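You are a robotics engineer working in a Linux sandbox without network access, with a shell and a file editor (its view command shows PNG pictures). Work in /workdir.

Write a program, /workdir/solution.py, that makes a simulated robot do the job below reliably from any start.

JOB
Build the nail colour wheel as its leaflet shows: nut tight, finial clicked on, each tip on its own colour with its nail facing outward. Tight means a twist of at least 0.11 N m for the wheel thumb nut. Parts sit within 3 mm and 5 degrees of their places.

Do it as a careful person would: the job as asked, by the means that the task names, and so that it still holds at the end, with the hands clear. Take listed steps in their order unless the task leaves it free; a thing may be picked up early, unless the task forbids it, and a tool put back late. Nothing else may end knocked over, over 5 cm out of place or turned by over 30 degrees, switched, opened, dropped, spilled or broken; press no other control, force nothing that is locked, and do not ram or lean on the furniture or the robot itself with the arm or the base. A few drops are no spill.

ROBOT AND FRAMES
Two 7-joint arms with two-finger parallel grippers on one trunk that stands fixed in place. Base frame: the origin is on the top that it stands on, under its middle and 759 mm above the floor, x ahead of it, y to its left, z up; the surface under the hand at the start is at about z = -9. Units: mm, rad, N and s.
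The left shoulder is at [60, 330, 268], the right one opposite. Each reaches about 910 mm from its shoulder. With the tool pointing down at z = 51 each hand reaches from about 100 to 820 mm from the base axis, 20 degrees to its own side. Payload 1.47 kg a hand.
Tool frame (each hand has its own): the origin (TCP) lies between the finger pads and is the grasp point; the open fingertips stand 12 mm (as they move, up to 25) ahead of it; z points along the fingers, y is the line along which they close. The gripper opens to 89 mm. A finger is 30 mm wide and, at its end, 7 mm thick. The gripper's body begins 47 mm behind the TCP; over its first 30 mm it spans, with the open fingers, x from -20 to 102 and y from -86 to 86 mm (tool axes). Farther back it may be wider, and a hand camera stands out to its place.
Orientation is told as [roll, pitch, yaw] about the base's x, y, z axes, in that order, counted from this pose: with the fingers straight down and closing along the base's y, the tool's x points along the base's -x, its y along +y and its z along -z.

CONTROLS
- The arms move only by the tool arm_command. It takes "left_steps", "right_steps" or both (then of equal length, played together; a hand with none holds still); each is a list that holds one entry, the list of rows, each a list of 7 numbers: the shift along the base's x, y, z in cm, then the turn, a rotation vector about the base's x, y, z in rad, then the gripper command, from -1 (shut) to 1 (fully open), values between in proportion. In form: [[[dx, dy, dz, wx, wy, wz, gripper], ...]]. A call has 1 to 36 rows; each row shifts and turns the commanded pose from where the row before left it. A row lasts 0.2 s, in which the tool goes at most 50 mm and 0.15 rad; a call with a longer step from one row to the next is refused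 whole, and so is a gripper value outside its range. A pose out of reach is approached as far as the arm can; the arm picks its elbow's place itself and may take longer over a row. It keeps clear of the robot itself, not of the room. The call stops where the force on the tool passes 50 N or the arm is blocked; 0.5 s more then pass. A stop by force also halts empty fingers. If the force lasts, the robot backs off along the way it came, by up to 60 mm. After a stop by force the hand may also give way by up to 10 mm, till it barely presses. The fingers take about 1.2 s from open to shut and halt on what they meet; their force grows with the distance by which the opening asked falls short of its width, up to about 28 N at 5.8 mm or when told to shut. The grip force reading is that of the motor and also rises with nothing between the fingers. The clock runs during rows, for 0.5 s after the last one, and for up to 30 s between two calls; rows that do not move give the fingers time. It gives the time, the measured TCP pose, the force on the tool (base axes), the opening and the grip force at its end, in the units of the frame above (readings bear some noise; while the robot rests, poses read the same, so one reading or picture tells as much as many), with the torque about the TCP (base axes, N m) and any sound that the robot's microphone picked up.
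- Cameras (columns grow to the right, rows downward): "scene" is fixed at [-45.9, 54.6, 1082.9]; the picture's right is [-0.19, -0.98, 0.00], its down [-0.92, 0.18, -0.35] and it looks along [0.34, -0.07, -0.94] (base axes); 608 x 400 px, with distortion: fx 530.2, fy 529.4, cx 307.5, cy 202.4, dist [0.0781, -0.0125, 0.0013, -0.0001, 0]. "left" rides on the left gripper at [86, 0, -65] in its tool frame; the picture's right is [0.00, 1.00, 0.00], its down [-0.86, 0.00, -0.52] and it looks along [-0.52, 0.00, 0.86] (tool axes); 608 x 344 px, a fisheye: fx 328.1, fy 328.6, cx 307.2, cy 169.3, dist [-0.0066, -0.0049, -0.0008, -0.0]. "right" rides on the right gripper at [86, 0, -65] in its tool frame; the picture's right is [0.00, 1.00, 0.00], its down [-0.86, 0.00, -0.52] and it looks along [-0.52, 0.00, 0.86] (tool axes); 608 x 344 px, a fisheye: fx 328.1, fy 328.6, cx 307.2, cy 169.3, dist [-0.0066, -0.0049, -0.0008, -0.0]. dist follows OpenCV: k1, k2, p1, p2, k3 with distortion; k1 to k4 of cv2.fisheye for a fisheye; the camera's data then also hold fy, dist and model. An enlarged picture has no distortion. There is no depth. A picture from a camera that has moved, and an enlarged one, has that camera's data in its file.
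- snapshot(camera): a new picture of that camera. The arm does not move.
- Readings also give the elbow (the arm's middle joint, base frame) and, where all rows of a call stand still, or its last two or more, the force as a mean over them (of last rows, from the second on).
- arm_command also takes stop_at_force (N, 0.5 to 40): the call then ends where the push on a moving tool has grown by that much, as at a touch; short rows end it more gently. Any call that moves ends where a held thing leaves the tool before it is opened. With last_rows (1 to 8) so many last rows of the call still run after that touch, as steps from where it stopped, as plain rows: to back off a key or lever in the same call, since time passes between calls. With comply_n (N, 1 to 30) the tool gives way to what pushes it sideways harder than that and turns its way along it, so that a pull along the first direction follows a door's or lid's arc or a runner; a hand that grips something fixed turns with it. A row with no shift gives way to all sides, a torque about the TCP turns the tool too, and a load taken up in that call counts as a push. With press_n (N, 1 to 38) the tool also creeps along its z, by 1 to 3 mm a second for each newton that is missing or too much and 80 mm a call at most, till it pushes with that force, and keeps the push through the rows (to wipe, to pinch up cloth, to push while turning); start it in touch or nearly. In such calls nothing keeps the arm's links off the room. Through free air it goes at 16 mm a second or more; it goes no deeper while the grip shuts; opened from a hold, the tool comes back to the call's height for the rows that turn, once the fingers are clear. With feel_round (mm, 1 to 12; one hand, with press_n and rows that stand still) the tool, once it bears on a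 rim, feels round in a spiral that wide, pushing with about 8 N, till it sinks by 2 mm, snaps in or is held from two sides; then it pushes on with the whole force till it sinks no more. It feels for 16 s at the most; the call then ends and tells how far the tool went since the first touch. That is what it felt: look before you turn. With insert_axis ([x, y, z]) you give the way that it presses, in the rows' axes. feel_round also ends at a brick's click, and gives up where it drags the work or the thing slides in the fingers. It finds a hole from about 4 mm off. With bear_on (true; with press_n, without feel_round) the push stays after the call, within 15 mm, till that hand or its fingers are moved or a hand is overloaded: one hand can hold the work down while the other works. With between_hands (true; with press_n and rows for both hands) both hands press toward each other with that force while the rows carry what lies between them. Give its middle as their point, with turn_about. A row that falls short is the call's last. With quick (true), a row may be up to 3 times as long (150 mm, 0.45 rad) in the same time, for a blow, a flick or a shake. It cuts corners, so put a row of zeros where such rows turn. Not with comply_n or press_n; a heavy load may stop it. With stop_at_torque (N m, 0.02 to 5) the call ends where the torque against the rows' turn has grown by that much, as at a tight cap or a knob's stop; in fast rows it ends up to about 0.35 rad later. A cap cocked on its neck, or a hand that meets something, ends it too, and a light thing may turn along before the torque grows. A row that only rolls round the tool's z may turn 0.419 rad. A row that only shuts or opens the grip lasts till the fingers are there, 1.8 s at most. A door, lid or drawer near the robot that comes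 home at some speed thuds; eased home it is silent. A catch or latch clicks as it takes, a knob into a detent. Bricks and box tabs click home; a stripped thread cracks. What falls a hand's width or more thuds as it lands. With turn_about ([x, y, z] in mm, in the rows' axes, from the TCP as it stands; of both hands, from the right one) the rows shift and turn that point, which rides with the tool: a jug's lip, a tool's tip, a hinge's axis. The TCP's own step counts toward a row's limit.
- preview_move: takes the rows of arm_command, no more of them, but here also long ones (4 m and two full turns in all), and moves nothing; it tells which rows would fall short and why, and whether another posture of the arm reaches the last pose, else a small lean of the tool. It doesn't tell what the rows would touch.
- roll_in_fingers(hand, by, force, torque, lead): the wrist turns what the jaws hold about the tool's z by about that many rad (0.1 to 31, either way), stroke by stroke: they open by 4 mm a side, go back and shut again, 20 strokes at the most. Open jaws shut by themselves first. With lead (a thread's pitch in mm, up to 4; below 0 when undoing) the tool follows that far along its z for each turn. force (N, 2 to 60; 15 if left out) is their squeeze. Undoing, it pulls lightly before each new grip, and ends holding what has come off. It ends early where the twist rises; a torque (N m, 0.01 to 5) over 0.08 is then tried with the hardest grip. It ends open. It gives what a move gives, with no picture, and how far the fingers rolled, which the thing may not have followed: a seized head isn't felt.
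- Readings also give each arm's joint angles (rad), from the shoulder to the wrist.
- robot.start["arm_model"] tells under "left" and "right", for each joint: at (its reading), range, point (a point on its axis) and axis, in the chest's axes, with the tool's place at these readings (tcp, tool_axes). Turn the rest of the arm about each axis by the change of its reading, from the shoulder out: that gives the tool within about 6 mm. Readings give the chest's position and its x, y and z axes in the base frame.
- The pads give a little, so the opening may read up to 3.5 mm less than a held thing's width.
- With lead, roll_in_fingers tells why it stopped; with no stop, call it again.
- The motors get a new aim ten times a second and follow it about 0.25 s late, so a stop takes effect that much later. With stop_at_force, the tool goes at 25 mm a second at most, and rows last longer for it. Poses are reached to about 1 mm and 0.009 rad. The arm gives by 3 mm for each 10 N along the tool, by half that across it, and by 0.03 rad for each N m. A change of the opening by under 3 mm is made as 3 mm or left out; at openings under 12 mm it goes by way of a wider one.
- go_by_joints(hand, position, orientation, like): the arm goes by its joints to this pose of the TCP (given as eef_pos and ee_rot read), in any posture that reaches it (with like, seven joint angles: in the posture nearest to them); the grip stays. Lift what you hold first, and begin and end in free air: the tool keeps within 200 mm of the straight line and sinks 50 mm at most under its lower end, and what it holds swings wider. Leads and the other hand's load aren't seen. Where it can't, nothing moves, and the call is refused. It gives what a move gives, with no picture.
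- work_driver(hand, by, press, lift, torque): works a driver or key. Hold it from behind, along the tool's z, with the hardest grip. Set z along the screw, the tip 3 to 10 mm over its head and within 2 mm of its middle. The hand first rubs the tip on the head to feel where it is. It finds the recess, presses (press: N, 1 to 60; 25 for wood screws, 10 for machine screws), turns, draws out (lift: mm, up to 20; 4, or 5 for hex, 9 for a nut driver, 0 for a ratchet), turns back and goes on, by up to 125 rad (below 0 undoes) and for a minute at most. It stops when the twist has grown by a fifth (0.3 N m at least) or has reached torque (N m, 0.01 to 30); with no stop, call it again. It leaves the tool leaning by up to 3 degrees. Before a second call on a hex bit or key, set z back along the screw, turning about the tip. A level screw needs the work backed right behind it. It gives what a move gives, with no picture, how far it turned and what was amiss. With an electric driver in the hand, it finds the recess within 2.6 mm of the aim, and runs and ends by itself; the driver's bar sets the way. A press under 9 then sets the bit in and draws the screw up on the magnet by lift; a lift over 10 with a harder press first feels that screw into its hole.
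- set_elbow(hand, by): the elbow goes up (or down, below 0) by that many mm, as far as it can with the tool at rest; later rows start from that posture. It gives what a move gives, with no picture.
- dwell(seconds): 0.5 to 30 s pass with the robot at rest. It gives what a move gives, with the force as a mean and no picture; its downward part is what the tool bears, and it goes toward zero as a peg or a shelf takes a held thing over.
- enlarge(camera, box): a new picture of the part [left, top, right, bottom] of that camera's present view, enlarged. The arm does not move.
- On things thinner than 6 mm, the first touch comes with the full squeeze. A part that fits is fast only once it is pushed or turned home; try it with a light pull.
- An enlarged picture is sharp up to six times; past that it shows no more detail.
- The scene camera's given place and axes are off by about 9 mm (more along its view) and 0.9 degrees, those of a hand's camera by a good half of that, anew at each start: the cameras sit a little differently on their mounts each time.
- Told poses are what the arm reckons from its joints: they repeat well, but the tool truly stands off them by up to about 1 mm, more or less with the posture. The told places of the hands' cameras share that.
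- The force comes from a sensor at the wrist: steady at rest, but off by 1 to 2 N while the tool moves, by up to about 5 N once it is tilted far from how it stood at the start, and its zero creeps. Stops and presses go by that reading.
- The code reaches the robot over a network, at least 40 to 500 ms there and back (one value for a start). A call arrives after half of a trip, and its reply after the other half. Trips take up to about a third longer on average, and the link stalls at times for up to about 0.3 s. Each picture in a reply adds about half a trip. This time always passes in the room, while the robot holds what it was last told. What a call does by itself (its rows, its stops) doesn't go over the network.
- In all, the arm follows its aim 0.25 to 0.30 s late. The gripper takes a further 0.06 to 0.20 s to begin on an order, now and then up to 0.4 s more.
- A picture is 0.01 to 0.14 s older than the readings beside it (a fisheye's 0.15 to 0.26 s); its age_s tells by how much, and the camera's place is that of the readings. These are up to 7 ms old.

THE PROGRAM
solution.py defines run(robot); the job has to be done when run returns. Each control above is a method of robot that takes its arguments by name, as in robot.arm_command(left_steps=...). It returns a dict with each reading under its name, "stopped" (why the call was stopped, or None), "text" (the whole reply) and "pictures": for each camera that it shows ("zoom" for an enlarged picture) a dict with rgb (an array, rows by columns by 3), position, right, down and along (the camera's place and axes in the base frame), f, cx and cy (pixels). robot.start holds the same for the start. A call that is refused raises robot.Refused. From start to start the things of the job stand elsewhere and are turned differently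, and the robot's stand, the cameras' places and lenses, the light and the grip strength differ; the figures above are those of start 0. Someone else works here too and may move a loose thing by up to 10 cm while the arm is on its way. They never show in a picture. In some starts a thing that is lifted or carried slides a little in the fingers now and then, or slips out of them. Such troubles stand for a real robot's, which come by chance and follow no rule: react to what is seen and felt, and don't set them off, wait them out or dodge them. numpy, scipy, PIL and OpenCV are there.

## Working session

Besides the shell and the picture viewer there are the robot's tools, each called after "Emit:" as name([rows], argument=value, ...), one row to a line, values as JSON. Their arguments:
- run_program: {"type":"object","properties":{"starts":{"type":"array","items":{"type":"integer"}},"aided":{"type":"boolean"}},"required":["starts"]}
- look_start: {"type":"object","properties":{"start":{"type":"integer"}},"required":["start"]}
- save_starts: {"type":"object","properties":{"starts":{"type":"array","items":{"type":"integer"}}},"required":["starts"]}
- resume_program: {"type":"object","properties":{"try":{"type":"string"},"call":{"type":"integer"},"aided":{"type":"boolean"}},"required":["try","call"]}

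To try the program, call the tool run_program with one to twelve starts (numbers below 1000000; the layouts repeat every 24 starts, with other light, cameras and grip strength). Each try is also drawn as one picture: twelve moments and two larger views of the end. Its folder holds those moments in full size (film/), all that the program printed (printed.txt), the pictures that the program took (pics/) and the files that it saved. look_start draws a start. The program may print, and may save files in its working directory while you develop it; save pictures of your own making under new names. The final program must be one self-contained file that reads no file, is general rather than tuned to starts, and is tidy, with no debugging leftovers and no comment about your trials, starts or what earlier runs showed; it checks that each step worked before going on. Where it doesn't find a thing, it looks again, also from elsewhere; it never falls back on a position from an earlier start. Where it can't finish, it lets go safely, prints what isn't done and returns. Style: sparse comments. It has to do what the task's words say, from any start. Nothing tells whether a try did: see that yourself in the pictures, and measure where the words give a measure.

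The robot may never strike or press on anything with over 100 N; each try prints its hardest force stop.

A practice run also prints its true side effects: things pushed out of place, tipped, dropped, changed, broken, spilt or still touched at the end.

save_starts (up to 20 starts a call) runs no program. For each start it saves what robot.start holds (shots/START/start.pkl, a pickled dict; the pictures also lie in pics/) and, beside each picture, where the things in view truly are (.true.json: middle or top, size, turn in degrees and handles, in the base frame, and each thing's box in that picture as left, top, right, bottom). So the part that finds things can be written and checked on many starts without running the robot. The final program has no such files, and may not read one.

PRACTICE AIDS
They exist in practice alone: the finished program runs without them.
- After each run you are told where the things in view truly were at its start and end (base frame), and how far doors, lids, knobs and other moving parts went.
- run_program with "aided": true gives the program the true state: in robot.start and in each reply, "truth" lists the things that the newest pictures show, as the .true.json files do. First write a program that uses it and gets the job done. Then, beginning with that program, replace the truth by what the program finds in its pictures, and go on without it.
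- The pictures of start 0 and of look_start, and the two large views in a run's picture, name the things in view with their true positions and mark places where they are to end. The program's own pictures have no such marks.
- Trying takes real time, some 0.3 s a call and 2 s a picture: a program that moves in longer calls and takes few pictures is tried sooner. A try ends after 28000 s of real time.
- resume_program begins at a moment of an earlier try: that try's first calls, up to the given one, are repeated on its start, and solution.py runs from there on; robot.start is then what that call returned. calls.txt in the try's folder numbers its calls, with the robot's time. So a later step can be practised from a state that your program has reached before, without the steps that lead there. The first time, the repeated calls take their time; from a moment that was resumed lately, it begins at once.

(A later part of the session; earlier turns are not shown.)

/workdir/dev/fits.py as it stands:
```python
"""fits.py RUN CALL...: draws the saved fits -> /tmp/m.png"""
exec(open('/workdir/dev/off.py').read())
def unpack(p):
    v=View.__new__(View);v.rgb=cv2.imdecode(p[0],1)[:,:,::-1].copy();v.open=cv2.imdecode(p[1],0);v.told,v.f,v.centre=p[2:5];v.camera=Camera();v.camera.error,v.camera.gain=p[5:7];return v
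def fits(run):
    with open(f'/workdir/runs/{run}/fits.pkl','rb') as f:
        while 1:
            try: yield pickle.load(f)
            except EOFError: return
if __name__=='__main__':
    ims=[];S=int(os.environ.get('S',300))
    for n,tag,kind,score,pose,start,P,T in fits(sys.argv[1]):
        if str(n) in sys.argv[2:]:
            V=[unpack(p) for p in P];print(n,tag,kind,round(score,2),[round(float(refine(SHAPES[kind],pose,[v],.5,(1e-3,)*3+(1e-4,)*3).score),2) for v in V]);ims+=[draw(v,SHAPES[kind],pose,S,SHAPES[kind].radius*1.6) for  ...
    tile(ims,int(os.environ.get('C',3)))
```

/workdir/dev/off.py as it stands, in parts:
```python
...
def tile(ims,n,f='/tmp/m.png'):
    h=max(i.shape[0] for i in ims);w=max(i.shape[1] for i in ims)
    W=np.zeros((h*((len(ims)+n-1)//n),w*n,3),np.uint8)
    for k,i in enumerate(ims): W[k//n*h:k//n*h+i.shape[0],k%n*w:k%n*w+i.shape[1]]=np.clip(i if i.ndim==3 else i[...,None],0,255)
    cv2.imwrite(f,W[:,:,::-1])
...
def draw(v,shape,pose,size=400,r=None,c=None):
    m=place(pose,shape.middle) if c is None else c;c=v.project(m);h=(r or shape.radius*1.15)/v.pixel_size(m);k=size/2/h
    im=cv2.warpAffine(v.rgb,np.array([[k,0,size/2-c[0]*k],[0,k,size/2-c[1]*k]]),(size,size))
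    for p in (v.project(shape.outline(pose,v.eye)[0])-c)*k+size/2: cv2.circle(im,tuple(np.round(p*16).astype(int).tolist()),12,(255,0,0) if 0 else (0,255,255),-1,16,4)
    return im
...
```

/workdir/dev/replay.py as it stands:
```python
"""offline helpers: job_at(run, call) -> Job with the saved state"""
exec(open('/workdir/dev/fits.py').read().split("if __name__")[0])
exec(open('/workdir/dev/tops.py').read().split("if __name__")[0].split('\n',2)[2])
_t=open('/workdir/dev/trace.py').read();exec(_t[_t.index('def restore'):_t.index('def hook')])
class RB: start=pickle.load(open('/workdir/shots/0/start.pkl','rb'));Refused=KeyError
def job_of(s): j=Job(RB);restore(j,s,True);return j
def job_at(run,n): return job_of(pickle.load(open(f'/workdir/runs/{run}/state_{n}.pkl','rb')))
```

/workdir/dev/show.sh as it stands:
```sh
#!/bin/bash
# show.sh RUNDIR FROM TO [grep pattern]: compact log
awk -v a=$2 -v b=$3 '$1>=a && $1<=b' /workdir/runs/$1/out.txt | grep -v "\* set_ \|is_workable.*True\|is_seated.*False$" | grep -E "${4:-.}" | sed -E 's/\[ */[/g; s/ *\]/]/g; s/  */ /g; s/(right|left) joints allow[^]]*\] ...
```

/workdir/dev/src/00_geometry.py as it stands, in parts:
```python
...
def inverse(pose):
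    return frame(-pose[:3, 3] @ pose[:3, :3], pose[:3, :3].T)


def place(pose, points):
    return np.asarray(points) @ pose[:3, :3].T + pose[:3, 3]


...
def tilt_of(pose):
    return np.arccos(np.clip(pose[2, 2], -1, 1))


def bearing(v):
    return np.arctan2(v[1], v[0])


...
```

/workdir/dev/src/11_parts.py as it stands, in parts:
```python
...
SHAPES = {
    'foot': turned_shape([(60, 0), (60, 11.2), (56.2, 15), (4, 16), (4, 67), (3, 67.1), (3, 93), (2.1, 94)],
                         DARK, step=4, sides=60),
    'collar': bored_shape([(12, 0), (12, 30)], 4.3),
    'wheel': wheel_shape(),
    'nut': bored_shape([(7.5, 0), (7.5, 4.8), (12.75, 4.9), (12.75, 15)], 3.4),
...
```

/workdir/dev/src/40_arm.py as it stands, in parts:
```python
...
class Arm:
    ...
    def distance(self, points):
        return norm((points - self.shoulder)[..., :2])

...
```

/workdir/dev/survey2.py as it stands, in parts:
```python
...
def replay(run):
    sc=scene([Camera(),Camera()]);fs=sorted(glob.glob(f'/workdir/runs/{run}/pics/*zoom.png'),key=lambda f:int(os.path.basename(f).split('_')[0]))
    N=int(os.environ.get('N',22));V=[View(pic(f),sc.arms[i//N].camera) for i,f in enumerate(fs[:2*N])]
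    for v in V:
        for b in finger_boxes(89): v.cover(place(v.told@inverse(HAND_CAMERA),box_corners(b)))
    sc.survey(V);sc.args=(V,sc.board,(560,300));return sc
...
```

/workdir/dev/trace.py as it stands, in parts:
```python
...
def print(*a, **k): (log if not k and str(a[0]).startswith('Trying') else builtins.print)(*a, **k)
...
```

Emit:
run_program(starts=[122,123,124,131,132,133,134,138], aided=true)

```text
start 122: the program ran to its end; ended at 1401 s after 855 calls; force stops 0; side effects: none; picture: runs/028_start122/film.png
truly, at the start (base frame, mm): wheel foot middle [340.0, -334.0, 47.0], turned 52.0 degrees; wheel collar middle [324.0, -185.0, 15.0], turned 134.0 degrees; shade wheel middle [150.0, -107.0, 11.0], turned -93.0 degrees; shade tip middle [640.0, -346.0, 17.0], turned 73.0 degrees; shade tip middle [690.0, -635.0, 17.0], turned 107.0 degrees; shade tip middle [727.0, -450.0, 25.0], turned 179.0 degrees; shade tip middle [513.0, -352.0, 25.0], turned -102.0 degrees; shade tip middle [677.0, -409.0, 25.0], turned 169.0 degrees; shade tip middle [471.0, -405.0, 25.0], turned 166.0 degrees; shade tip middle [590.0, -525.0, 25.0], turned -128.0 degrees; shade tip middle [441.0, -368.0, 25.0], turned -17.0 degrees; shade tip middle [499.0, -582.0, 1.0], turned -34.0 degrees; shade tip middle [469.0, -290.0, 25.0], turned 104.0 degrees; wheel thumb nut middle [257.0, -274.0, 1.0], turned 60.0 degrees; wheel finial middle [360.0, -158.0, 12.0], turned -69.0 degrees; colour wheel leaflet middle [558.0, -74.0, 125.0], turned -51.0 degrees
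truly, at the end (base frame, mm): wheel foot middle [390.0, -210.0, 47.0], turned 56.0 degrees; wheel collar middle [390.0, -210.0, 31.0], turned 113.0 degrees; shade wheel middle [390.0, -210.0, 57.0], turned -162.0 degrees; shade tip middle [643.0, -344.0, 17.0], turned 71.0 degrees; shade tip middle [690.0, -635.0, 17.0], turned 107.0 degrees; shade tip middle [732.0, -448.0, 25.0], turned 179.0 degrees; shade tip middle [519.0, -351.0, 25.0], turned -102.0 degrees; shade tip middle [682.0, -408.0, 25.0], turned 169.0 degrees; shade tip middle [477.0, -403.0, 25.0], turned 166.0 degrees; shade tip middle [596.0, -523.0, 25.0], turned -128.0 degrees; shade tip middle [446.0, -366.0, 25.0], turned -17.0 degrees; shade tip middle [499.0, -582.0, 1.0], turned -34.0 degrees; shade tip middle [475.0, -288.0, 25.0], turned 104.0 degrees; wheel thumb nut middle [390.0, -210.0, 76.0], turned 81.0 degrees; wheel finial middle [390.0, -210.0, 100.0], turned 42.0 degrees
Not in place: finial, teal, green, yellow, orange, red, black, brown, pink, purple, blue

start 123: the program ran to its end; ended at 1200 s after 722 calls; force stops 0; side effects: none; picture: runs/028_start123/film.png
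truly, at the start (base frame, mm): wheel foot middle [340.0, 321.0, 49.0], turned -102.0 degrees; wheel collar middle [335.0, 420.0, 17.0], turned -15.0 degrees; shade wheel middle [311.0, 602.0, 13.0], turned -120.0 degrees; shade tip middle [350.0, 67.0, 26.0], turned -166.0 degrees; shade tip middle [64.0, -48.0, 18.0], turned -158.0 degrees; shade tip middle [285.0, -3.0, 26.0], turned 171.0 degrees; shade tip middle [396.0, 0.0, 2.0], turned -105.0 degrees; shade tip middle [276.0, 97.0, 26.0], turned 102.0 degrees; shade tip middle [199.0, 192.0, 26.0], turned 168.0 degrees; shade tip middle [93.0, 68.0, 18.0], turned 125.0 degrees; shade tip middle [208.0, 141.0, 26.0], turned 104.0 degrees; shade tip middle [200.0, -103.0, 18.0], turned 77.0 degrees; shade tip middle [232.0, 181.0, 26.0], turned -128.0 degrees; wheel thumb nut middle [233.0, 325.0, 9.0], turned -76.0 degrees; wheel finial middle [436.0, 460.0, 14.0], turned -141.0 degrees; colour wheel leaflet middle [556.0, 248.0, 126.0], turned -104.0 degrees
truly, at the end (base frame, mm): wheel foot middle [379.0, 406.0, 49.0], turned -103.0 degrees; wheel collar middle [378.0, 406.0, 33.0], turned -27.0 degrees; shade wheel middle [379.0, 406.0, 59.0], turned -124.0 degrees; shade tip middle [350.0, 67.0, 26.0], turned -166.0 degrees; shade tip middle [64.0, -48.0, 18.0], turned -158.0 degrees; shade tip middle [285.0, -3.0, 26.0], turned 171.0 degrees; shade tip middle [396.0, 0.0, 2.0], turned -105.0 degrees; shade tip middle [276.0, 97.0, 26.0], turned 102.0 degrees; shade tip middle [199.0, 192.0, 26.0], turned 168.0 degrees; shade tip middle [93.0, 68.0, 18.0], turned 125.0 degrees; shade tip middle [208.0, 141.0, 26.0], turned 104.0 degrees; shade tip middle [200.0, -103.0, 18.0], turned 77.0 degrees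; shade tip middle [232.0, 181.0, 26.0], turned -128.0 degrees; wheel thumb nut middle [379.0, 406.0, 78.0], turned 48.0 degrees; wheel finial middle [379.0, 406.0, 103.0], turned 26.0 degrees
Not in place: finial, teal, green, yellow, orange, red, black, brown, pink, purple, blue

start 124: the program ran to its end; ended at 1650 s after 947 calls; force stops 0; side effects: none; picture: runs/028_start124/film.png
truly, at the start (base frame, mm): wheel foot middle [325.0, -116.0, 47.0], turned -77.0 degrees; wheel collar middle [248.0, -191.0, 15.0], turned 108.0 degrees; shade wheel middle [243.0, 117.0, 11.0], turned -167.0 degrees; shade tip middle [286.0, -331.0, 25.0], turned 175.0 degrees; shade tip middle [225.0, -464.0, 17.0], turned 21.0 degrees; shade tip middle [444.0, -443.0, 25.0], turned -33.0 degrees; shade tip middle [348.0, -383.0, 25.0], turned -150.0 degrees; shade tip middle [193.0, -248.0, 1.0], turned 99.0 degrees; shade tip middle [224.0, -145.0, 25.0], turned 153.0 degrees; shade tip middle [292.0, -471.0, 25.0], turned -59.0 degrees; shade tip middle [271.0, -272.0, 25.0], turned -97.0 degrees; shade tip middle [190.0, -549.0, 17.0], turned -52.0 degrees; shade tip middle [517.0, -390.0, 1.0], turned -83.0 degrees; wheel thumb nut middle [332.0, -240.0, 8.0], turned 33.0 degrees; wheel finial middle [418.0, -95.0, 4.0], turned 142.0 degrees; colour wheel leaflet middle [553.0, -95.0, 125.0], turned -76.0 degrees
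truly, at the end (base frame, mm): wheel foot middle [341.0, -103.0, 47.0], turned -78.0 degrees; wheel collar middle [342.0, -104.0, 31.0], turned -140.0 degrees; shade wheel middle [341.0, -104.0, 57.0], turned 109.0 degrees; shade tip middle [291.0, -327.0, 25.0], turned 175.0 degrees; shade tip middle [225.0, -464.0, 17.0], turned 21.0 degrees; shade tip middle [450.0, -439.0, 25.0], turned -33.0 degrees; shade tip middle [353.0, -379.0, 25.0], turned -150.0 degrees; shade tip middle [373.0, -463.0, 25.0], turned 11.0 degrees; shade tip middle [417.0, -299.0, 25.0], turned 43.0 degrees; shade tip middle [297.0, -467.0, 25.0], turned -59.0 degrees; shade tip middle [276.0, -268.0, 25.0], turned -97.0 degrees; shade tip middle [190.0, -549.0, 17.0], turned -52.0 degrees; shade tip middle [517.0, -390.0, 1.0], turned -83.0 degrees; wheel thumb nut middle [341.0, -103.0, 76.0], turned -173.0 degrees; wheel finial middle [341.0, -103.0, 101.0], turned -158.0 degrees
Not in place: finial, teal, green, yellow, orange, red, black, brown, pink, purple, blue

start 131: the program ran to its end; ended at 2241 s after 1565 calls; force stops 0; side effects: none; picture: runs/028_start131/film.png
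truly, at the start (base frame, mm): wheel foot middle [243.0, 395.0, 51.0], turned 64.0 degrees; wheel collar middle [249.0, 540.0, 19.0], turned 80.0 degrees; shade wheel middle [282.0, 681.0, 15.0], turned -116.0 degrees; shade tip middle [257.0, 207.0, 29.0], turned -102.0 degrees; shade tip middle [106.0, -42.0, 21.0], turned 57.0 degrees; shade tip middle [221.0, 224.0, 29.0], turned -8.0 degrees; shade tip middle [244.0, 160.0, 29.0], turned -47.0 degrees; shade tip middle [386.0, 105.0, 29.0], turned 108.0 degrees; shade tip middle [379.0, 43.0, 29.0], turned -100.0 degrees; shade tip middle [154.0, -38.0, 21.0], turned -145.0 degrees; shade tip middle [305.0, 262.0, 29.0], turned 89.0 degrees; shade tip middle [43.0, 119.0, 21.0], turned -158.0 degrees; shade tip middle [442.0, 13.0, 5.0], turned 94.0 degrees; wheel thumb nut middle [264.0, 281.0, 12.0], turned -32.0 degrees; wheel finial middle [394.0, 258.0, 16.0], turned -8.0 degrees; client towel middle [369.0, -192.0, 25.0], its own corners [[271.0, -233.0, -1.0], [393.0, -170.0, -1.0], [517.0, -161.0, -1.0], [265.0, -210.0, 25.0]], 19% lying open
truly, at the end (base frame, mm): wheel foot middle [361.0, 454.0, 51.0], turned 66.0 degrees; wheel collar middle [361.0, 454.0, 35.0], turned 12.0 degrees; shade wheel middle [361.0, 454.0, 61.0], turned -89.0 degrees; shade tip middle [256.0, 207.0, 29.0], turned -102.0 degrees; shade tip middle [106.0, -42.0, 21.0], turned 57.0 degrees; shade tip middle [220.0, 224.0, 29.0], turned -8.0 degrees; shade tip middle [243.0, 160.0, 29.0], turned -47.0 degrees; shade tip middle [385.0, 105.0, 29.0], turned 108.0 degrees; shade tip middle [378.0, 43.0, 29.0], turned -100.0 degrees; shade tip middle [154.0, -38.0, 21.0], turned -145.0 degrees; shade tip middle [304.0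, 262.0, 29.0], turned 89.0 degrees; shade tip middle [43.0, 119.0, 21.0], turned -158.0 degrees; shade tip middle [442.0, 13.0, 5.0], turned 94.0 degrees; wheel thumb nut middle [361.0, 454.0, 80.0], turned -63.0 degrees; wheel finial middle [429.0, 369.0, 9.0], turned 81.0 degrees
Not in place: finial, teal, green, yellow, orange, red, black, brown, pink, purple, blue

start 132: the program ran to its end; ended at 1586 s after 959 calls; force stops 0; side effects: none; picture: runs/028_start132/film.png
truly, at the start (base frame, mm): wheel foot middle [457.0, 252.0, 47.0], turned -140.0 degrees; wheel collar middle [344.0, 278.0, 15.0], turned -75.0 degrees; shade wheel middle [655.0, 460.0, 11.0], turned -140.0 degrees; shade tip middle [316.0, 194.0, 25.0], turned 132.0 degrees; shade tip middle [152.0, 110.0, 25.0], turned 8.0 degrees; shade tip middle [214.0, 34.0, 25.0], turned -167.0 degrees; shade tip middle [293.0, 24.0, 25.0], turned -52.0 degrees; shade tip middle [279.0, 138.0, 25.0], turned -26.0 degrees; shade tip middle [276.0, -56.0, 1.0], turned 37.0 degrees; shade tip middle [151.0, 249.0, 17.0], turned 3.0 degrees; shade tip middle [277.0, 221.0, 25.0], turned 37.0 degrees; shade tip middle [164.0, 205.0, 17.0], turned 160.0 degrees; shade tip middle [369.0, 191.0, 25.0], turned 123.0 degrees; wheel thumb nut middle [485.0, 359.0, 8.0], turned -104.0 degrees; wheel finial middle [709.0, 302.0, 4.0], turned 29.0 degrees; colour wheel leaflet middle [560.0, 62.0, 125.0], turned -136.0 degrees
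truly, at the end (base frame, mm): wheel foot middle [474.0, 249.0, 47.0], turned -141.0 degrees; wheel collar middle [474.0, 249.0, 31.0], turned -97.0 degrees; shade wheel middle [474.0, 249.0, 57.0], turned -118.0 degrees; shade tip middle [321.0, 193.0, 25.0], turned 132.0 degrees; shade tip middle [157.0, 109.0, 25.0], turned 8.0 degrees; shade tip middle [219.0, 33.0, 25.0], turned -167.0 degrees; shade tip middle [298.0, 23.0, 25.0], turned -52.0 degrees; shade tip middle [284.0, 137.0, 25.0], turned -26.0 degrees; shade tip middle [276.0, -56.0, 1.0], turned 37.0 degrees; shade tip middle [151.0, 249.0, 17.0], turned 3.0 degrees; shade tip middle [282.0, 220.0, 25.0], turned 37.0 degrees; shade tip middle [164.0, 205.0, 17.0], turned 160.0 degrees; shade tip middle [382.0, 129.0, 25.0], turned 93.0 degrees; wheel thumb nut middle [474.0, 249.0, 76.0], turned -164.0 degrees; wheel finial middle [474.0, 249.0, 100.0], turned -30.0 degrees
Not in place: finial, teal, green, yellow, orange, red, black, brown, pink, purple, blue

start 133: the program ran to its end; ended at 1548 s after 893 calls; force stops 1, the hardest at 52 N; side effects: none; picture: runs/028_start133/film.png
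truly, at the start (base frame, mm): wheel foot middle [296.0, -309.0, 51.0], turned -158.0 degrees; wheel collar middle [429.0, -362.0, 19.0], turned -79.0 degrees; shade wheel middle [140.0, -114.0, 15.0], turned 37.0 degrees; shade tip middle [291.0, -494.0, 21.0], turned -80.0 degrees; shade tip middle [530.0, -602.0, 29.0], turned 16.0 degrees; shade tip middle [319.0, -434.0, 5.0], turned 131.0 degrees; shade tip middle [349.0, -196.0, 29.0], turned -26.0 degrees; shade tip middle [673.0, -421.0, 5.0], turned 133.0 degrees; shade tip middle [439.0, -412.0, 29.0], turned 42.0 degrees; shade tip middle [409.0, -552.0, 5.0], turned 125.0 degrees; shade tip middle [596.0, -574.0, 29.0], turned -120.0 degrees; shade tip middle [639.0, -661.0, 21.0], turned -37.0 degrees; shade tip middle [504.0, -419.0, 29.0], turned -123.0 degrees; wheel thumb nut middle [455.0, -453.0, 12.0], turned 12.0 degrees; wheel finial middle [414.0, -125.0, 8.0], turned 30.0 degrees; colour wheel leaflet middle [566.0, -119.0, 129.0], turned -52.0 degrees
truly, at the end (base frame, mm): wheel foot middle [397.0, -233.0, 51.0], turned -161.0 degrees; wheel collar middle [397.0, -234.0, 35.0], turned 6.0 degrees; shade wheel middle [397.0, -234.0, 61.0], turned 39.0 degrees; shade tip middle [291.0, -494.0, 21.0], turned -80.0 degrees; shade tip middle [536.0, -600.0, 29.0], turned 16.0 degrees; shade tip middle [319.0, -434.0, 5.0], turned 131.0 degrees; shade tip middle [316.0, -97.0, 29.0], turned -38.0 degrees; shade tip middle [673.0, -421.0, 5.0], turned 133.0 degrees; shade tip middle [445.0, -410.0, 29.0], turned 42.0 degrees; shade tip middle [409.0, -552.0, 5.0], turned 125.0 degrees; shade tip middle [601.0, -573.0, 29.0], turned -120.0 degrees; shade tip middle [639.0, -661.0, 21.0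], turned -37.0 degrees; shade tip middle [510.0, -417.0, 29.0], turned -124.0 degrees; wheel thumb nut middle [397.0, -233.0, 80.0], turned 168.0 degrees; wheel finial middle [397.0, -233.0, 104.0], turned 48.0 degrees
Not in place: finial, teal, green, yellow, orange, red, black, brown, pink, purple, blue

start 134: the program ran to its end; ended at 1522 s after 928 calls; force stops 0; side effects: none; picture: runs/028_start134/film.png
truly, at the start (base frame, mm): wheel foot middle [339.0, -350.0, 46.0], turned -82.0 degrees; wheel collar middle [270.0, -227.0, 14.0], turned -16.0 degrees; shade wheel middle [238.0, -46.0, 10.0], turned 70.0 degrees; shade tip middle [295.0, -488.0, 24.0], turned -33.0 degrees; shade tip middle [253.0, -802.0, 16.0], turned 155.0 degrees; shade tip middle [250.0, -407.0, 24.0], turned -3.0 degrees; shade tip middle [289.0, -551.0, 24.0], turned -45.0 degrees; shade tip middle [209.0, -571.0, -1.0], turned -80.0 degrees; shade tip middle [440.0, -670.0, 24.0], turned -162.0 degrees; shade tip middle [126.0, -638.0, 16.0], turned -124.0 degrees; shade tip middle [345.0, -469.0, 24.0], turned 35.0 degrees; shade tip middle [174.0, -631.0, 16.0], turned 90.0 degrees; shade tip middle [364.0, -523.0, 24.0], turned 32.0 degrees; wheel thumb nut middle [244.0, -348.0, 6.0], turned 89.0 degrees; wheel finial middle [418.0, -177.0, 3.0], turned -5.0 degrees; colour wheel leaflet middle [562.0, -319.0, 123.0], turned -82.0 degrees
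truly, at the end (base frame, mm): wheel foot middle [393.0, -444.0, 46.0], turned -83.0 degrees; wheel collar middle [393.0, -444.0, 30.0], turned -177.0 degrees; shade wheel middle [393.0, -444.0, 56.0], turned -53.0 degrees; shade tip middle [410.0, -586.0, 24.0], turned -140.0 degrees; shade tip middle [253.0, -802.0, 16.0], turned 155.0 degrees; shade tip middle [257.0, -409.0, 24.0], turned -3.0 degrees; shade tip middle [296.0, -553.0, 24.0], turned -45.0 degrees; shade tip middle [209.0, -571.0, -1.0], turned -80.0 degrees; shade tip middle [447.0, -672.0, 24.0], turned -162.0 degrees; shade tip middle [126.0, -638.0, 16.0], turned -124.0 degrees; shade tip middle [349.0, -584.0, 24.0], turned 46.0 degrees; shade tip middle [174.0, -631.0, 16.0], turned 90.0 degrees; shade tip middle [338.0, -656.0, 24.0], turned 74.0 degrees; wheel thumb nut middle [393.0, -444.0, 75.0], turned 20.0 degrees; wheel finial middle [393.0, -444.0, 99.0], turned -127.0 degrees
Not in place: finial, teal, green, yellow, orange, red, black, brown, pink, purple, blue

start 138: the program ran to its end; ended at 1525 s after 855 calls; force stops 0; side effects: none; picture: runs/028_start138/film.png
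truly, at the start (base frame, mm): wheel foot middle [336.0, 364.0, 46.0], turned -96.0 degrees; wheel collar middle [244.0, 418.0, 14.0], turned 103.0 degrees; shade wheel middle [338.0, 650.0, 10.0], turned -96.0 degrees; shade tip middle [415.0, 6.0, -1.0], turned 92.0 degrees; shade tip middle [168.0, -9.0, 15.0], turned 80.0 degrees; shade tip middle [228.0, 258.0, 23.0], turned -175.0 degrees; shade tip middle [314.0, 230.0, 23.0], turned -9.0 degrees; shade tip middle [224.0, 217.0, 23.0], turned -69.0 degrees; shade tip middle [325.0, 195.0, 23.0], turned -10.0 degrees; shade tip middle [92.0, 144.0, 15.0], turned 103.0 degrees; shade tip middle [310.0, 159.0, 23.0], turned 68.0 degrees; shade tip middle [114.0, 104.0, 15.0], turned -96.0 degrees; shade tip middle [368.0, 35.0, 23.0], turned 6.0 degrees; wheel thumb nut middle [268.0, 224.0, 6.0], turned -80.0 degrees; wheel finial middle [386.0, 178.0, 10.0], turned 148.0 degrees; client towel middle [342.0, -186.0, 20.0], its own corners [[242.0, -222.0, -7.0], [367.0, -165.0, -7.0], [491.0, -164.0, -7.0], [237.0, -198.0, 20.0]], 19% lying open
truly, at the end (base frame, mm): wheel foot middle [388.0, 461.0, 46.0], turned -100.0 degrees; wheel collar middle [388.0, 461.0, 30.0], turned -168.0 degrees; shade wheel middle [389.0, 461.0, 56.0], turned -76.0 degrees; shade tip middle [415.0, 6.0, -1.0], turned 92.0 degrees; shade tip middle [168.0, -9.0, 15.0], turned 80.0 degrees; shade tip middle [234.0, 261.0, 23.0], turned -175.0 degrees; shade tip middle [321.0, 233.0, 23.0], turned -9.0 degrees; shade tip middle [231.0, 220.0, 23.0], turned -69.0 degrees; shade tip middle [332.0, 197.0, 23.0], turned -10.0 degrees; shade tip middle [92.0, 144.0, 15.0], turned 103.0 degrees; shade tip middle [317.0, 162.0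, 23.0], turned 68.0 degrees; shade tip middle [114.0, 104.0, 15.0], turned -96.0 degrees; shade tip middle [375.0, 37.0, 23.0], turned 6.0 degrees; wheel thumb nut middle [388.0, 461.0, 75.0], turned -131.0 degrees; wheel finial middle [388.0, 461.0, 99.0], turned -24.0 degrees
Not in place: finial, teal, green, yellow, orange, red, black, brown, pink, purple, blue
```

```bash
cd /workdir; grep -n "add finial" runs/028_start123/out.txt | head -1; W=170 dev/show.sh 028_start123 0 2000 | awk '/add finial/{f=1} f' | head -24; grep -h "haul_foot" -A6 runs/028_start122/out.txt | cut -c1-200| sed 's/  */ /g'; grep -h "52 N\|52\.. N" -B3 -A3 runs/028_start133/out.txt | cut -c1-260 | sed 's/  */ /g'
```

```text
140: 546    948 add finial
 546 948 add finial
 546 948 shift_part finial[464.8 651.2 16.1]t0
 555 959 * go_b [384 603 125.3] F [0.3 -0.1 0.4] 
 556 960 examine l [465 651 16] finial -> finial[464.8 652 18]t0 0.45 err[-0.2 1 -0] T0
 564 973 pick l finial[464.8 652 18]t0 0.39 [0.2 0.2 -0] polar [0.67, 517.15, 39.21, -1.39, 0.0, -0.0] bite 9.5 gap 24.8 q [-1.2 0.5 0.5 2 -0.4 0.7 -1.1]
 569 979 check_hold l 0.6 0.6 d [-0.6 -0 0.8] [-0 0.5 0] gap 24.8 err[-0.3 1.1 -0.8] T0
 570 979 fit_stack 1 True 0.71 [0.4 1.5 -0] [0.3 -0.3 -115] tilt 0.18
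 571 979 aim_at_seat l post 0.67 [0.1 -0.9 -0]
 572 979 * stop_=5 [1 0 12.4] F [0.1 -0.1 0.2] 
 574 986 * stop_=6 [1.3 0 9.2] F [0.2 -0.5 0.7] TOUCH
 575 988 * press=9 feel_=3 [-0.9 0.1 0.4] F [-0.3 -0.2 1.4] went [-2.3, 0.0, -8.8] | it sank and bears again, or is held from two sides; the commanded pose is now the mea
 577 998 mount l q [0.6 -0.7 -0.8 2.6 -0.5 1.1 -3]
 577 998 !! NoWay no clear way for the arm in ['examine', 'close_ups', 'close_ups', 'look', 'use', 'travel'] ([0.23, 326.95, 193.77, -3.4, -0.01, -0.0], array([0.6, -0.7,
 577 998 examine l [378 406 102] finial -> raised 
 577 998 Trying again: no clear way for the arm
 577 998 recover 
 579 1006 unwind l
 579 1006 !! NoWay no clear way for the arm in ['unwind', 'travel'] ([0.23, 326.47, 263.76, -3.4, -0.01, -0.0], array([0.7, -0.8, -0.7, 2.4, -0.5, 1.4, -2.9]))
 579 1006 recover 
 581 1012 unwind l
 581 1012 !! NoWay no clear way for the arm in ['unwind', 'travel'] ([0.24, 325.89, 333.88, -3.4, -0.01, -0.0], array([0.8, -0.8, -0.7, 2.2, -0.5, 1.6, -2.9]))
 581 1012 recover 
 583 1017 unwind l
 583 1017 !! NoWay no clear way for the arm in ['unwind', 'travel'] ([0.24, 325.33, 403.97, -3.4, -0.01, -0.0], array([0.9, -0.7, -0.7, 2 , -0.4, 1.8, -2.9]))
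 302 391 haul_foot r
 304 396 set_down [ 368.8 -215.1 0.4] [0.35, 329.74, 88.0, -1.41, 0.01, 0.0]
 305 396 * arm_ stop_=5 [-0.1 -0.1 5. ] F [ 0. -0.8 -12.6] right joints allow a turn about the tool's z of: [1.745, -5.236]
 306 398 * arm_ stop_=3.5 [-0.5 -0.2 -1.1] F [ 0. -0.9 -12.5] right joints allow a turn about the tool's z of: [1.745, -4.538] | stopped in row 7 (right hand): the force on the tool changed b
 308 403 add foot
 308 403 stand_foot 
 315 410 * set_ [314.5 -92. 171.8] F [ 0.3 -0.8 0.1] right hand out of reach, approached as far as the arm can: row 1
 867 1505 click r
 872 1512 * arm_ press=20 [ 371.3 -241.2 136.5] F [-13.5 -3.7 18.9] right joints allow a turn about the tool's z of: [3.84, -3.84]
 873 1515 * arm_ press=30 [ 371. -241.2 133.6] F [-19.8 -6.8 28.4] right joints allow a turn about the tool's z of: [3.84, -3.142]
 874 1517 * arm_ press=38 [ 370.1 -241.5 96.2] F [-3.1 -1.1 3.8] right joints allow a turn about the tool's z of: [3.84, -3.142] | stops so far: 1, the hardest at 52 N | stopped in row 10 (right hand): the force on the tool passed its limit at 52 N (the
 885 1535 * set_ [ 288.5 -278.4 214.9] F [ 0.1 -0.5 0.3] right hand out of reach, approached as far as the arm can: row 1 | stops so far: 1, the hardest at 52 N
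 886 1536 examine r [ 374. -241. 107.] finial -> 0.16 
 886 1536 !! Trouble the finial is no longer in its place in ['click', 'height_over_seat', 'locate'] ([0.22, 234.04, 215.21, 1.61, 0.0, -0.0], array([ 0.4, -0.9, -0.1, 2.8, -0.1, 1.3, -1.5]))
 886 1536 Trying again: the finial is no longer in its place
 886 1536 recover 
 887 1538 recover 
 891 1542 * set_ [ 336.3 -514. 293. ] F [-0.5 -0.4 -0.2] right hand out of reach, approached as far as the arm can: row 1 | stops so far: 1, the hardest at 52 N
 893 1546 * go_b [ 133.3 -753.6 370.9] F [-1. -0.6 -0.2] stops so far: 1, the hardest at 52 N
 893 1548 real 2374.2
```

```bash
cd /workdir && for s in 122 124 131 132 133 134 138; do echo "== $s"; grep -h "!!" runs/028_start$s/out.txt | sed -E 's/  */ /g; s/array.*//; s/.close_ups., //g' | awk '{k=$4 $5 $6 $7 $8 $9 $10 $11 $12; if(k!=p) print; p=k}' | head -4 | cut -c1-190; done; diff <(cat dev/keep/v2/80*) dev/src/80_hands.py | grep -A12 -i "aim_at\|spin" | head -30
```

```text
== 122
 600 963 !! NoWay the arm fell short of its pose in ['click', 'withdraw', 'move', 'play'] ([0.36, 329.12, 161.2, 0.0, 0.0, 0.0], 
== 124
 359 528 !! Trouble the tip has moved in ['pick'] ([1.16, 353.02, 87.3, 0.94, -0.55, -0.0], 
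 694 1179 !! NoWay the arm fell short of its pose in ['click', 'withdraw', 'move', 'play'] ([0.68, 340.3, 156.4, 0.0, 0.0, 0.0], 
== 131
 487 831 !! Trouble the finial has moved in ['pick'] ([1.08, 664.72, 94.27, 1.98, -0.3, -0.0], 
 508 854 !! Trouble the finial has moved in ['pick'] ([1.08, 664.64, 94.21, 1.98, -0.3, 0.0], 
 532 878 !! Trouble the finial has moved in ['pick'] ([1.08, 664.77, 93.95, 1.98, -0.3, 0.0], 
 604 982 !! Trouble stopped in row 5 (left hand): the held thing left the tool; the commanded pose is now the measured one in ['aim_at_seat', 'carry', 'travel', 'follow'] ([-0.3, 334.66, 118
== 132
 596 1010 !! Trouble the finial is no longer in its place in ['shift_part', 'try_moving', '<genexpr>', 'try_plan', 'locate'] ([-0.16, 496.23, 209.76, -1.59, -0.0, -0.0], 
 756 1226 !! NoWay the arm fell short of its pose in ['click', 'withdraw', 'move', 'play'] ([-0.2, 404.18, 160.6, -0.0, -0.0, 0.0], 
== 133
 290 421 !! Trouble the finial has moved in ['pick'] ([-0.95, 573.76, 84.42, -1.66, -0.46, -0.0], 
 629 1077 !! NoWay the arm fell short of its pose in ['click', 'withdraw', 'move', 'play'] ([0.28, 325.56, 166.6, 0.0, 0.0, 0.0], 
 886 1536 !! Trouble the finial is no longer in its place in ['click', 'height_over_seat', 'locate'] ([0.22, 234.04, 215.21, 1.61, 0.0, -0.0], 
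== 134
 621 1033 !! Trouble the finial has moved in ['pick'] ([0.84, 405.21, 85.19, 1.26, -0.58, -0.0], 
 712 1162 !! NoWay the arm fell short of its pose in ['click', 'withdraw', 'move', 'play'] ([-0.33, 329.86, 154.4, 0.0, -0.0, 0.0], 
== 138
 626 1116 !! NoWay the arm fell short of its pose in ['click', 'withdraw', 'move', 'play'] ([0.38, 330.91, 159.9, -0.0, 0.0, 0.0], 
```

```bash
cd /workdir && W=260 dev/show.sh 028_start122 590 625 | head -14; sed -n '598,602p' runs/028_start122/calls.txt | cut -c1-420; W=200 dev/show.sh 024_start72 0 2000 | grep -A5 " click"; echo; W=200 dev/show.sh 028_start132 540 640 | head -30
```

```text
 594 950 examine r [369 -217 102] finial -> finial[369.4 -215.6 102.8]t0 0.67 err[-0.6 0.4 1.8] T0
 594 950 is_seated finial[369.4 -215.6 102.8]t0 True [-0.7 0.2 1.3] 0.09
 594 950 click r
 599 959 * press=20 [369.5 -214.5 140.3] F [-7.7 -1.7 20.1] heard: snap
 600 963 !! NoWay the arm fell short of its pose in ['click', 'withdraw', 'move', 'play'] ([0.36, 329.12, 161.2, 0.0, 0.0, 0.0], array([0.5, -0.4, -0.2, 2.6, -0.1, 0.9, 0.1]))
 600 963 Trying again: the arm fell short of its pose
 600 963 recover 
 601 964 unwind r
 604 967 * go_b [470.4 -456.8 399.4] F [0 -0.6 -0.3] 
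 604 968 add finial
 604 968 is_seated finial[369.4 -215.6 102.8]t0 True [-0.7 0.2 1.3] 0.09
 604 968 click r
 609 975 * press=20 [369.2 -215.5 139.8] F [-9.5 -3.5 19.5] 
 610 978 * press=30 [369.6 -215.3 139.7] F [-12.1 -4.9 29.1] 
598 958.9 s arm_command
599 961.5 s arm_command
600 963.1 s arm_command
601 964.1 s arm_command
602 964.1 s preview_move
 518 916 click r
 523 925 * press=20 [279.6 95.9 143] F [-4.2 -7.3 21.4] 
 524 928 * press=30 [280.6 96.9 142.2] F [-4.6 -8.6 30.6] heard: snap
 536 944 examine r [279 95 104] finial 3 -> finial[278.8 94.7 101.9]t0 0.64 err[-1.2 -0.3 0.9] T0
 536 944 add teal
 536 944 shift_part teal[296.6 -183.7 26.7]t0

 547 951 examine l [592 354 17] finial -> finial[592 353.4 16.7]t0 0.52 err[-1 -0.6 0.7] T0
 547 951 add finial
 547 951 shift_part finial[592 353.4 16.7]t0
 556 961 examine l [592 353 17] finial -> finial[591.9 353.4 16.8]t0 0.5 err[-1.1 -0.6 0.8] T0
 564 974 pick l finial[591.9 353.4 16.8]t0 0.47 [0 -0 -0] polar [0.04, 532.45, 38.2, 0.56, -0.0, -0.0] bite 9.5 gap 25.5 q [0.3 0.5 -0.4 2 0.3 0.7 0.3]
 568 981 check_hold l 0.35 0.38 d [-0.8 0.3 -2.2] [-0 -34.6 -0] gap 25.2 err[-0.8 3 2.5] T7
 569 981 fit_stack 1 True 0.73 [-0.3 -0.2 -0] [0 -0 -0] tilt 0.24
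 573 984 check_hold l 0.35 0.36 d [-1.2 0.2 0.6] [0 -30 0.1] gap 25.2 err[-1.7 5.4 -0.5] T35
 574 984 fit_stack 1 True 0.74 [-0.4 0.4 -0] [-0 0 -0.1] tilt 0.24
 578 987 check_hold l 0.44 0.45 d [1.8 0.3 -1.3] [0 -0.1 0.2] gap 25.2 err[-1.6 5.5 -1.6] T65
 579 987 fit_stack 1 True 0.72 [-0.2 0.3 -0] [-0 0 0] tilt 0.24
 580 987 aim_at_seat l post 0.0 [0 0 0]
 581 987 * stop_=5 [-0.1 -0.1 13.5] F [0 0.2 -0.1] 
 583 992 * stop_=6 [-0.3 0.1 -0.3] F [-0.4 0 0.5] 
 585 999 mount l q [0.1 0.4 -0.6 2.1 1 1.6 -2.6]
 588 1001 * go_b [521.3 347.3 187.5] F [-0.1 0.2 -0.1] 
 596 1010 examine l [455 253 101] finial -> 0.18 
 596 1010 !! Trouble the finial is no longer in its place in ['shift_part', 'try_moving', '<genexpr>', 'try_plan', 'locate'] ([-0.16, 496.23, 209.76, -1.59, -0.0, -0.0], array([0.4, 0.1, -0.2, 2 , 0 ,
 596 1010 Trying again: the finial is no longer in its place
 596 1010 recover 
 597 1012 seek 
 597 1012 hunt_round [455 253 101]
 606 1021 hunt 
 606 1021 comb [456 253 67] 84
 628 1047 examine l [450 208 64] -> finial[449.7 207.2 65.4]t109 0.75 err[-1.3 0.2 1.4] T109
 628 1047 add finial
 628 1047 is_seated finial[449.7 207.2 65.4]t109 False [22.7 20.9 -14.5] 109.22
 628 1047 shift_part finial[449.7 207.2 65.4]t109
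 628 1047 measure_stack l
 637 1057 fit_stack 3 True 0.76 [0.4 -0.6 -0] [0.1 -0 0.1] tilt 0.22
```

```bash
cd /workdir
grep -h -B1 "has moved in" runs/028_*/out.txt runs/024_*/out.txt | grep -v "^--" | wc -l; for r in runs/028_* runs/024_*; do grep -A1 "has moved in .'pick" $r/out.txt | grep " pick " | sed -E "s/  */ /g; s/ bite.*//; s|^|${r:5}|" | cut -c1-150 | head -4; done; W=150 dev/show.sh 028_start131 600 1600 "examine|seek|comb|hunt|!!|add" | head -22; grep -h "heard: snap" runs/02[248]_*/out.txt runs/019*/out.txt | grep -o "press=[0-9]*" | sort | uniq -c
```

```text
14
028_start124 359 528 pick r teal[210.6 -21.5 9.2]t91 0.0 [0. 0. 0.] polar [1.16, 353.02, 87.3, 0.94, -0.55, -0.0]
028_start131 487 831 pick r finial[393.4 254. 16.6]t77 0.0 [0. 0. 0.] polar [1.08, 664.72, 94.27, 1.98, -0.3, -0.0]
028_start131 508 854 pick r finial[393.4 253.9 16.5]t77 0.0 [0. 0. 0.] polar [1.08, 664.64, 94.21, 1.98, -0.3, 0.0]
028_start131 532 878 pick r finial[393.4 254. 16.3]t77 0.0 [0. 0. 0.] polar [1.08, 664.77, 93.95, 1.98, -0.3, 0.0]
028_start133 290 421 pick l finial[ 414.7 -124.6 8.3]t79 0.0 [0. 0. 0.] polar [-0.95, 573.76, 84.42, -1.66, -0.46, -0.0]
028_start134 621 1033 pick r finial[347.8 -57. 10.3]t78 0.0 [0. 0. 0.] polar [0.84, 405.21, 85.19, 1.26, -0.58, -0.0]
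024_start78 743 1215 pick l green[439.3 148.8 16.3]t90 0.07 [ 2.7 -3.5 0. ] polar [-0.52, 403.72, 86.0, 1.6, 1.03, 0.26]
 604 982 !! Trouble the held thing left the tool; the commanded pose is now the measured one in ['aim_at_seat', 'carry', 'travel', 'follow'] ([-0.3, 3
 605 983 seek 
 605 983 hunt_round [379 230 118]
 616 996 hunt 
 626 1006 examine l [415 196 9] -> finial[414.9 195.9 9.9]t113 0.67 err[-0.1 -0.1 -0.1] T113
 626 1006 add finial
 635 1016 examine l [415 196 10] finial -> finial[415 195.9 10]t113 0.69 err[0 -0.1 -0] T113
 670 1069 examine l [420 216 3] finial 5 -> finial[415.8 219.8 9.7]t112 0.68 err[-0.2 -0.2 0.7] T112
 670 1069 examine l [416 205 11] finial -> finial[415.8 219.8 9.7]t112 0.68 err[-0.2 -0.2 0.7] T112
 670 1069 add finial
 680 1078 examine l [416 220 10] finial -> finial[415.8 219.7 9.6]t112 0.67 err[-0.2 -0.3 0.6] T112
 717 1132 examine l [424 234 3] finial 5 -> finial[421.1 238.8 9.9]t113 0.67 err[0.1 -0.2 -0.1] T113
 717 1132 examine l [416 219 10] finial -> finial[421.1 238.8 9.9]t113 0.67 err[0.1 -0.2 -0.1] T113
 717 1132 add finial
 727 1142 examine l [421 239 10] finial -> finial[421.1 238.9 9.9]t113 0.66 err[0.1 -0.1 -0.1] T113
 761 1193 examine l [416 253 6] finial 5 -> finial[417.7 254.5 9.6]t112 0.69 err[-0.3 -0.5 0.6] T112
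 761 1193 examine l [421 240 10] finial -> finial[417.7 254.5 9.6]t112 0.69 err[-0.3 -0.5 0.6] T112
 761 1193 add finial
 770 1202 examine l [418 254 10] finial -> finial[417.7 254.3 9.3]t112 0.67 err[-0.3 -0.7 0.3] T112
 790 1230 examine l [428 282 10] finial -> 0.1 
 790 1230 !! Trouble the finial is no longer in its place in ['nudge', 'locate'] ([-0.32, 302.59, 119.27, 2.27, 0.0, 0.0], array([0 , -0.4, 0.3, 2.8, 
 791 1232 seek 
      7 press=20
     12 press=30
```

```bash
cd /workdir && cat > /tmp/a.py <<'E'
exec(open('/workdir/dev/replay.py').read())
run='028_start131'
for n in sorted(int(f.split('_')[-1][:-4]) for f in glob.glob(f'runs/{run}/state_[0-9]*')):
    j=job_at(run,n);p=j.parts.get('finial')
    if n>=626 and p: print(n,place(inverse(j.board),p.middle).round().tolist(),place(inverse(j.leaflet.pose),p.middle)[:2].round().tolist(),round(np.degrees(tilt_of(p.pose))),round(np.degrees(bearing((inverse(j.board)@p.pose)[:3,2]))),end='; ')
j=job_at(run,626);print([a.distance(j.parts['finial'].middle) for a in j.arms])
ims=[]
for n,tag,kind,score,pose,start,P,T in fits(run):
    if n==635: ims+=[draw(unpack(p),SHAPES[kind],pose,260,45) for p in P]
for n,tag,kind,score,pose,start,P,T in fits('028_start132'):
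    if n==568: ims+=[draw(unpack(P[0]),SHAPES[kind],q,260,30) for q in(start,pose)]
for n,tag,kind,score,pose,start,P,T in fits('028_start123'):
    if n==569: ims+=[draw(unpack(P[0]),SHAPES[kind],start,260,30)]
tile(ims,3)
E
python3 /tmp/a.py
```

```text
626 [174.0, 108.0, 7.0] [175.0, -16.0] 113 41; 670 [150.0, 108.0, 6.0] [151.0, -18.0] 112 43; 717 [131.0, 112.0, 7.0] [131.0, -15.0] 113 35; 761 [115.0, 108.0, 6.0] [116.0, -21.0] 112 44; 815 [118.0, 108.0, 6.0] [119.0, -20.0] 113 48; 1054 [124.0, 107.0, 6.0] [125.0, -21.0] 112 46; 1083 [118.0, 108.0, 6.0] [119.0, -21.0] 112 49; 1132 [106.0, 114.0, 6.0] [106.0, -15.0] 112 35; 1168 [100.0, 112.0, 6.0] [100.0, -18.0] 113 43; 1333 [20.0, 117.0, 6.0] [21.0, -19.0] 113 38; 1384 [0.0, 113.0, 7.0] [1.0, -24.0] 112 54; 1420 [-0.0, 113.0, 6.0] [1.0, -24.0] 112 54; 1453 [0.0, 113.0, 6.0] [1.0, -24.0] 113 54; 1487 [0.0, 113.0, 6.0] [1.0, -24.0] 112 54; 1518 [-0.0, 113.0, 6.0] [1.0, -24.0] 112 54; [np.float64(379.42555590682963), np.float64(634.4518734922052)]
```

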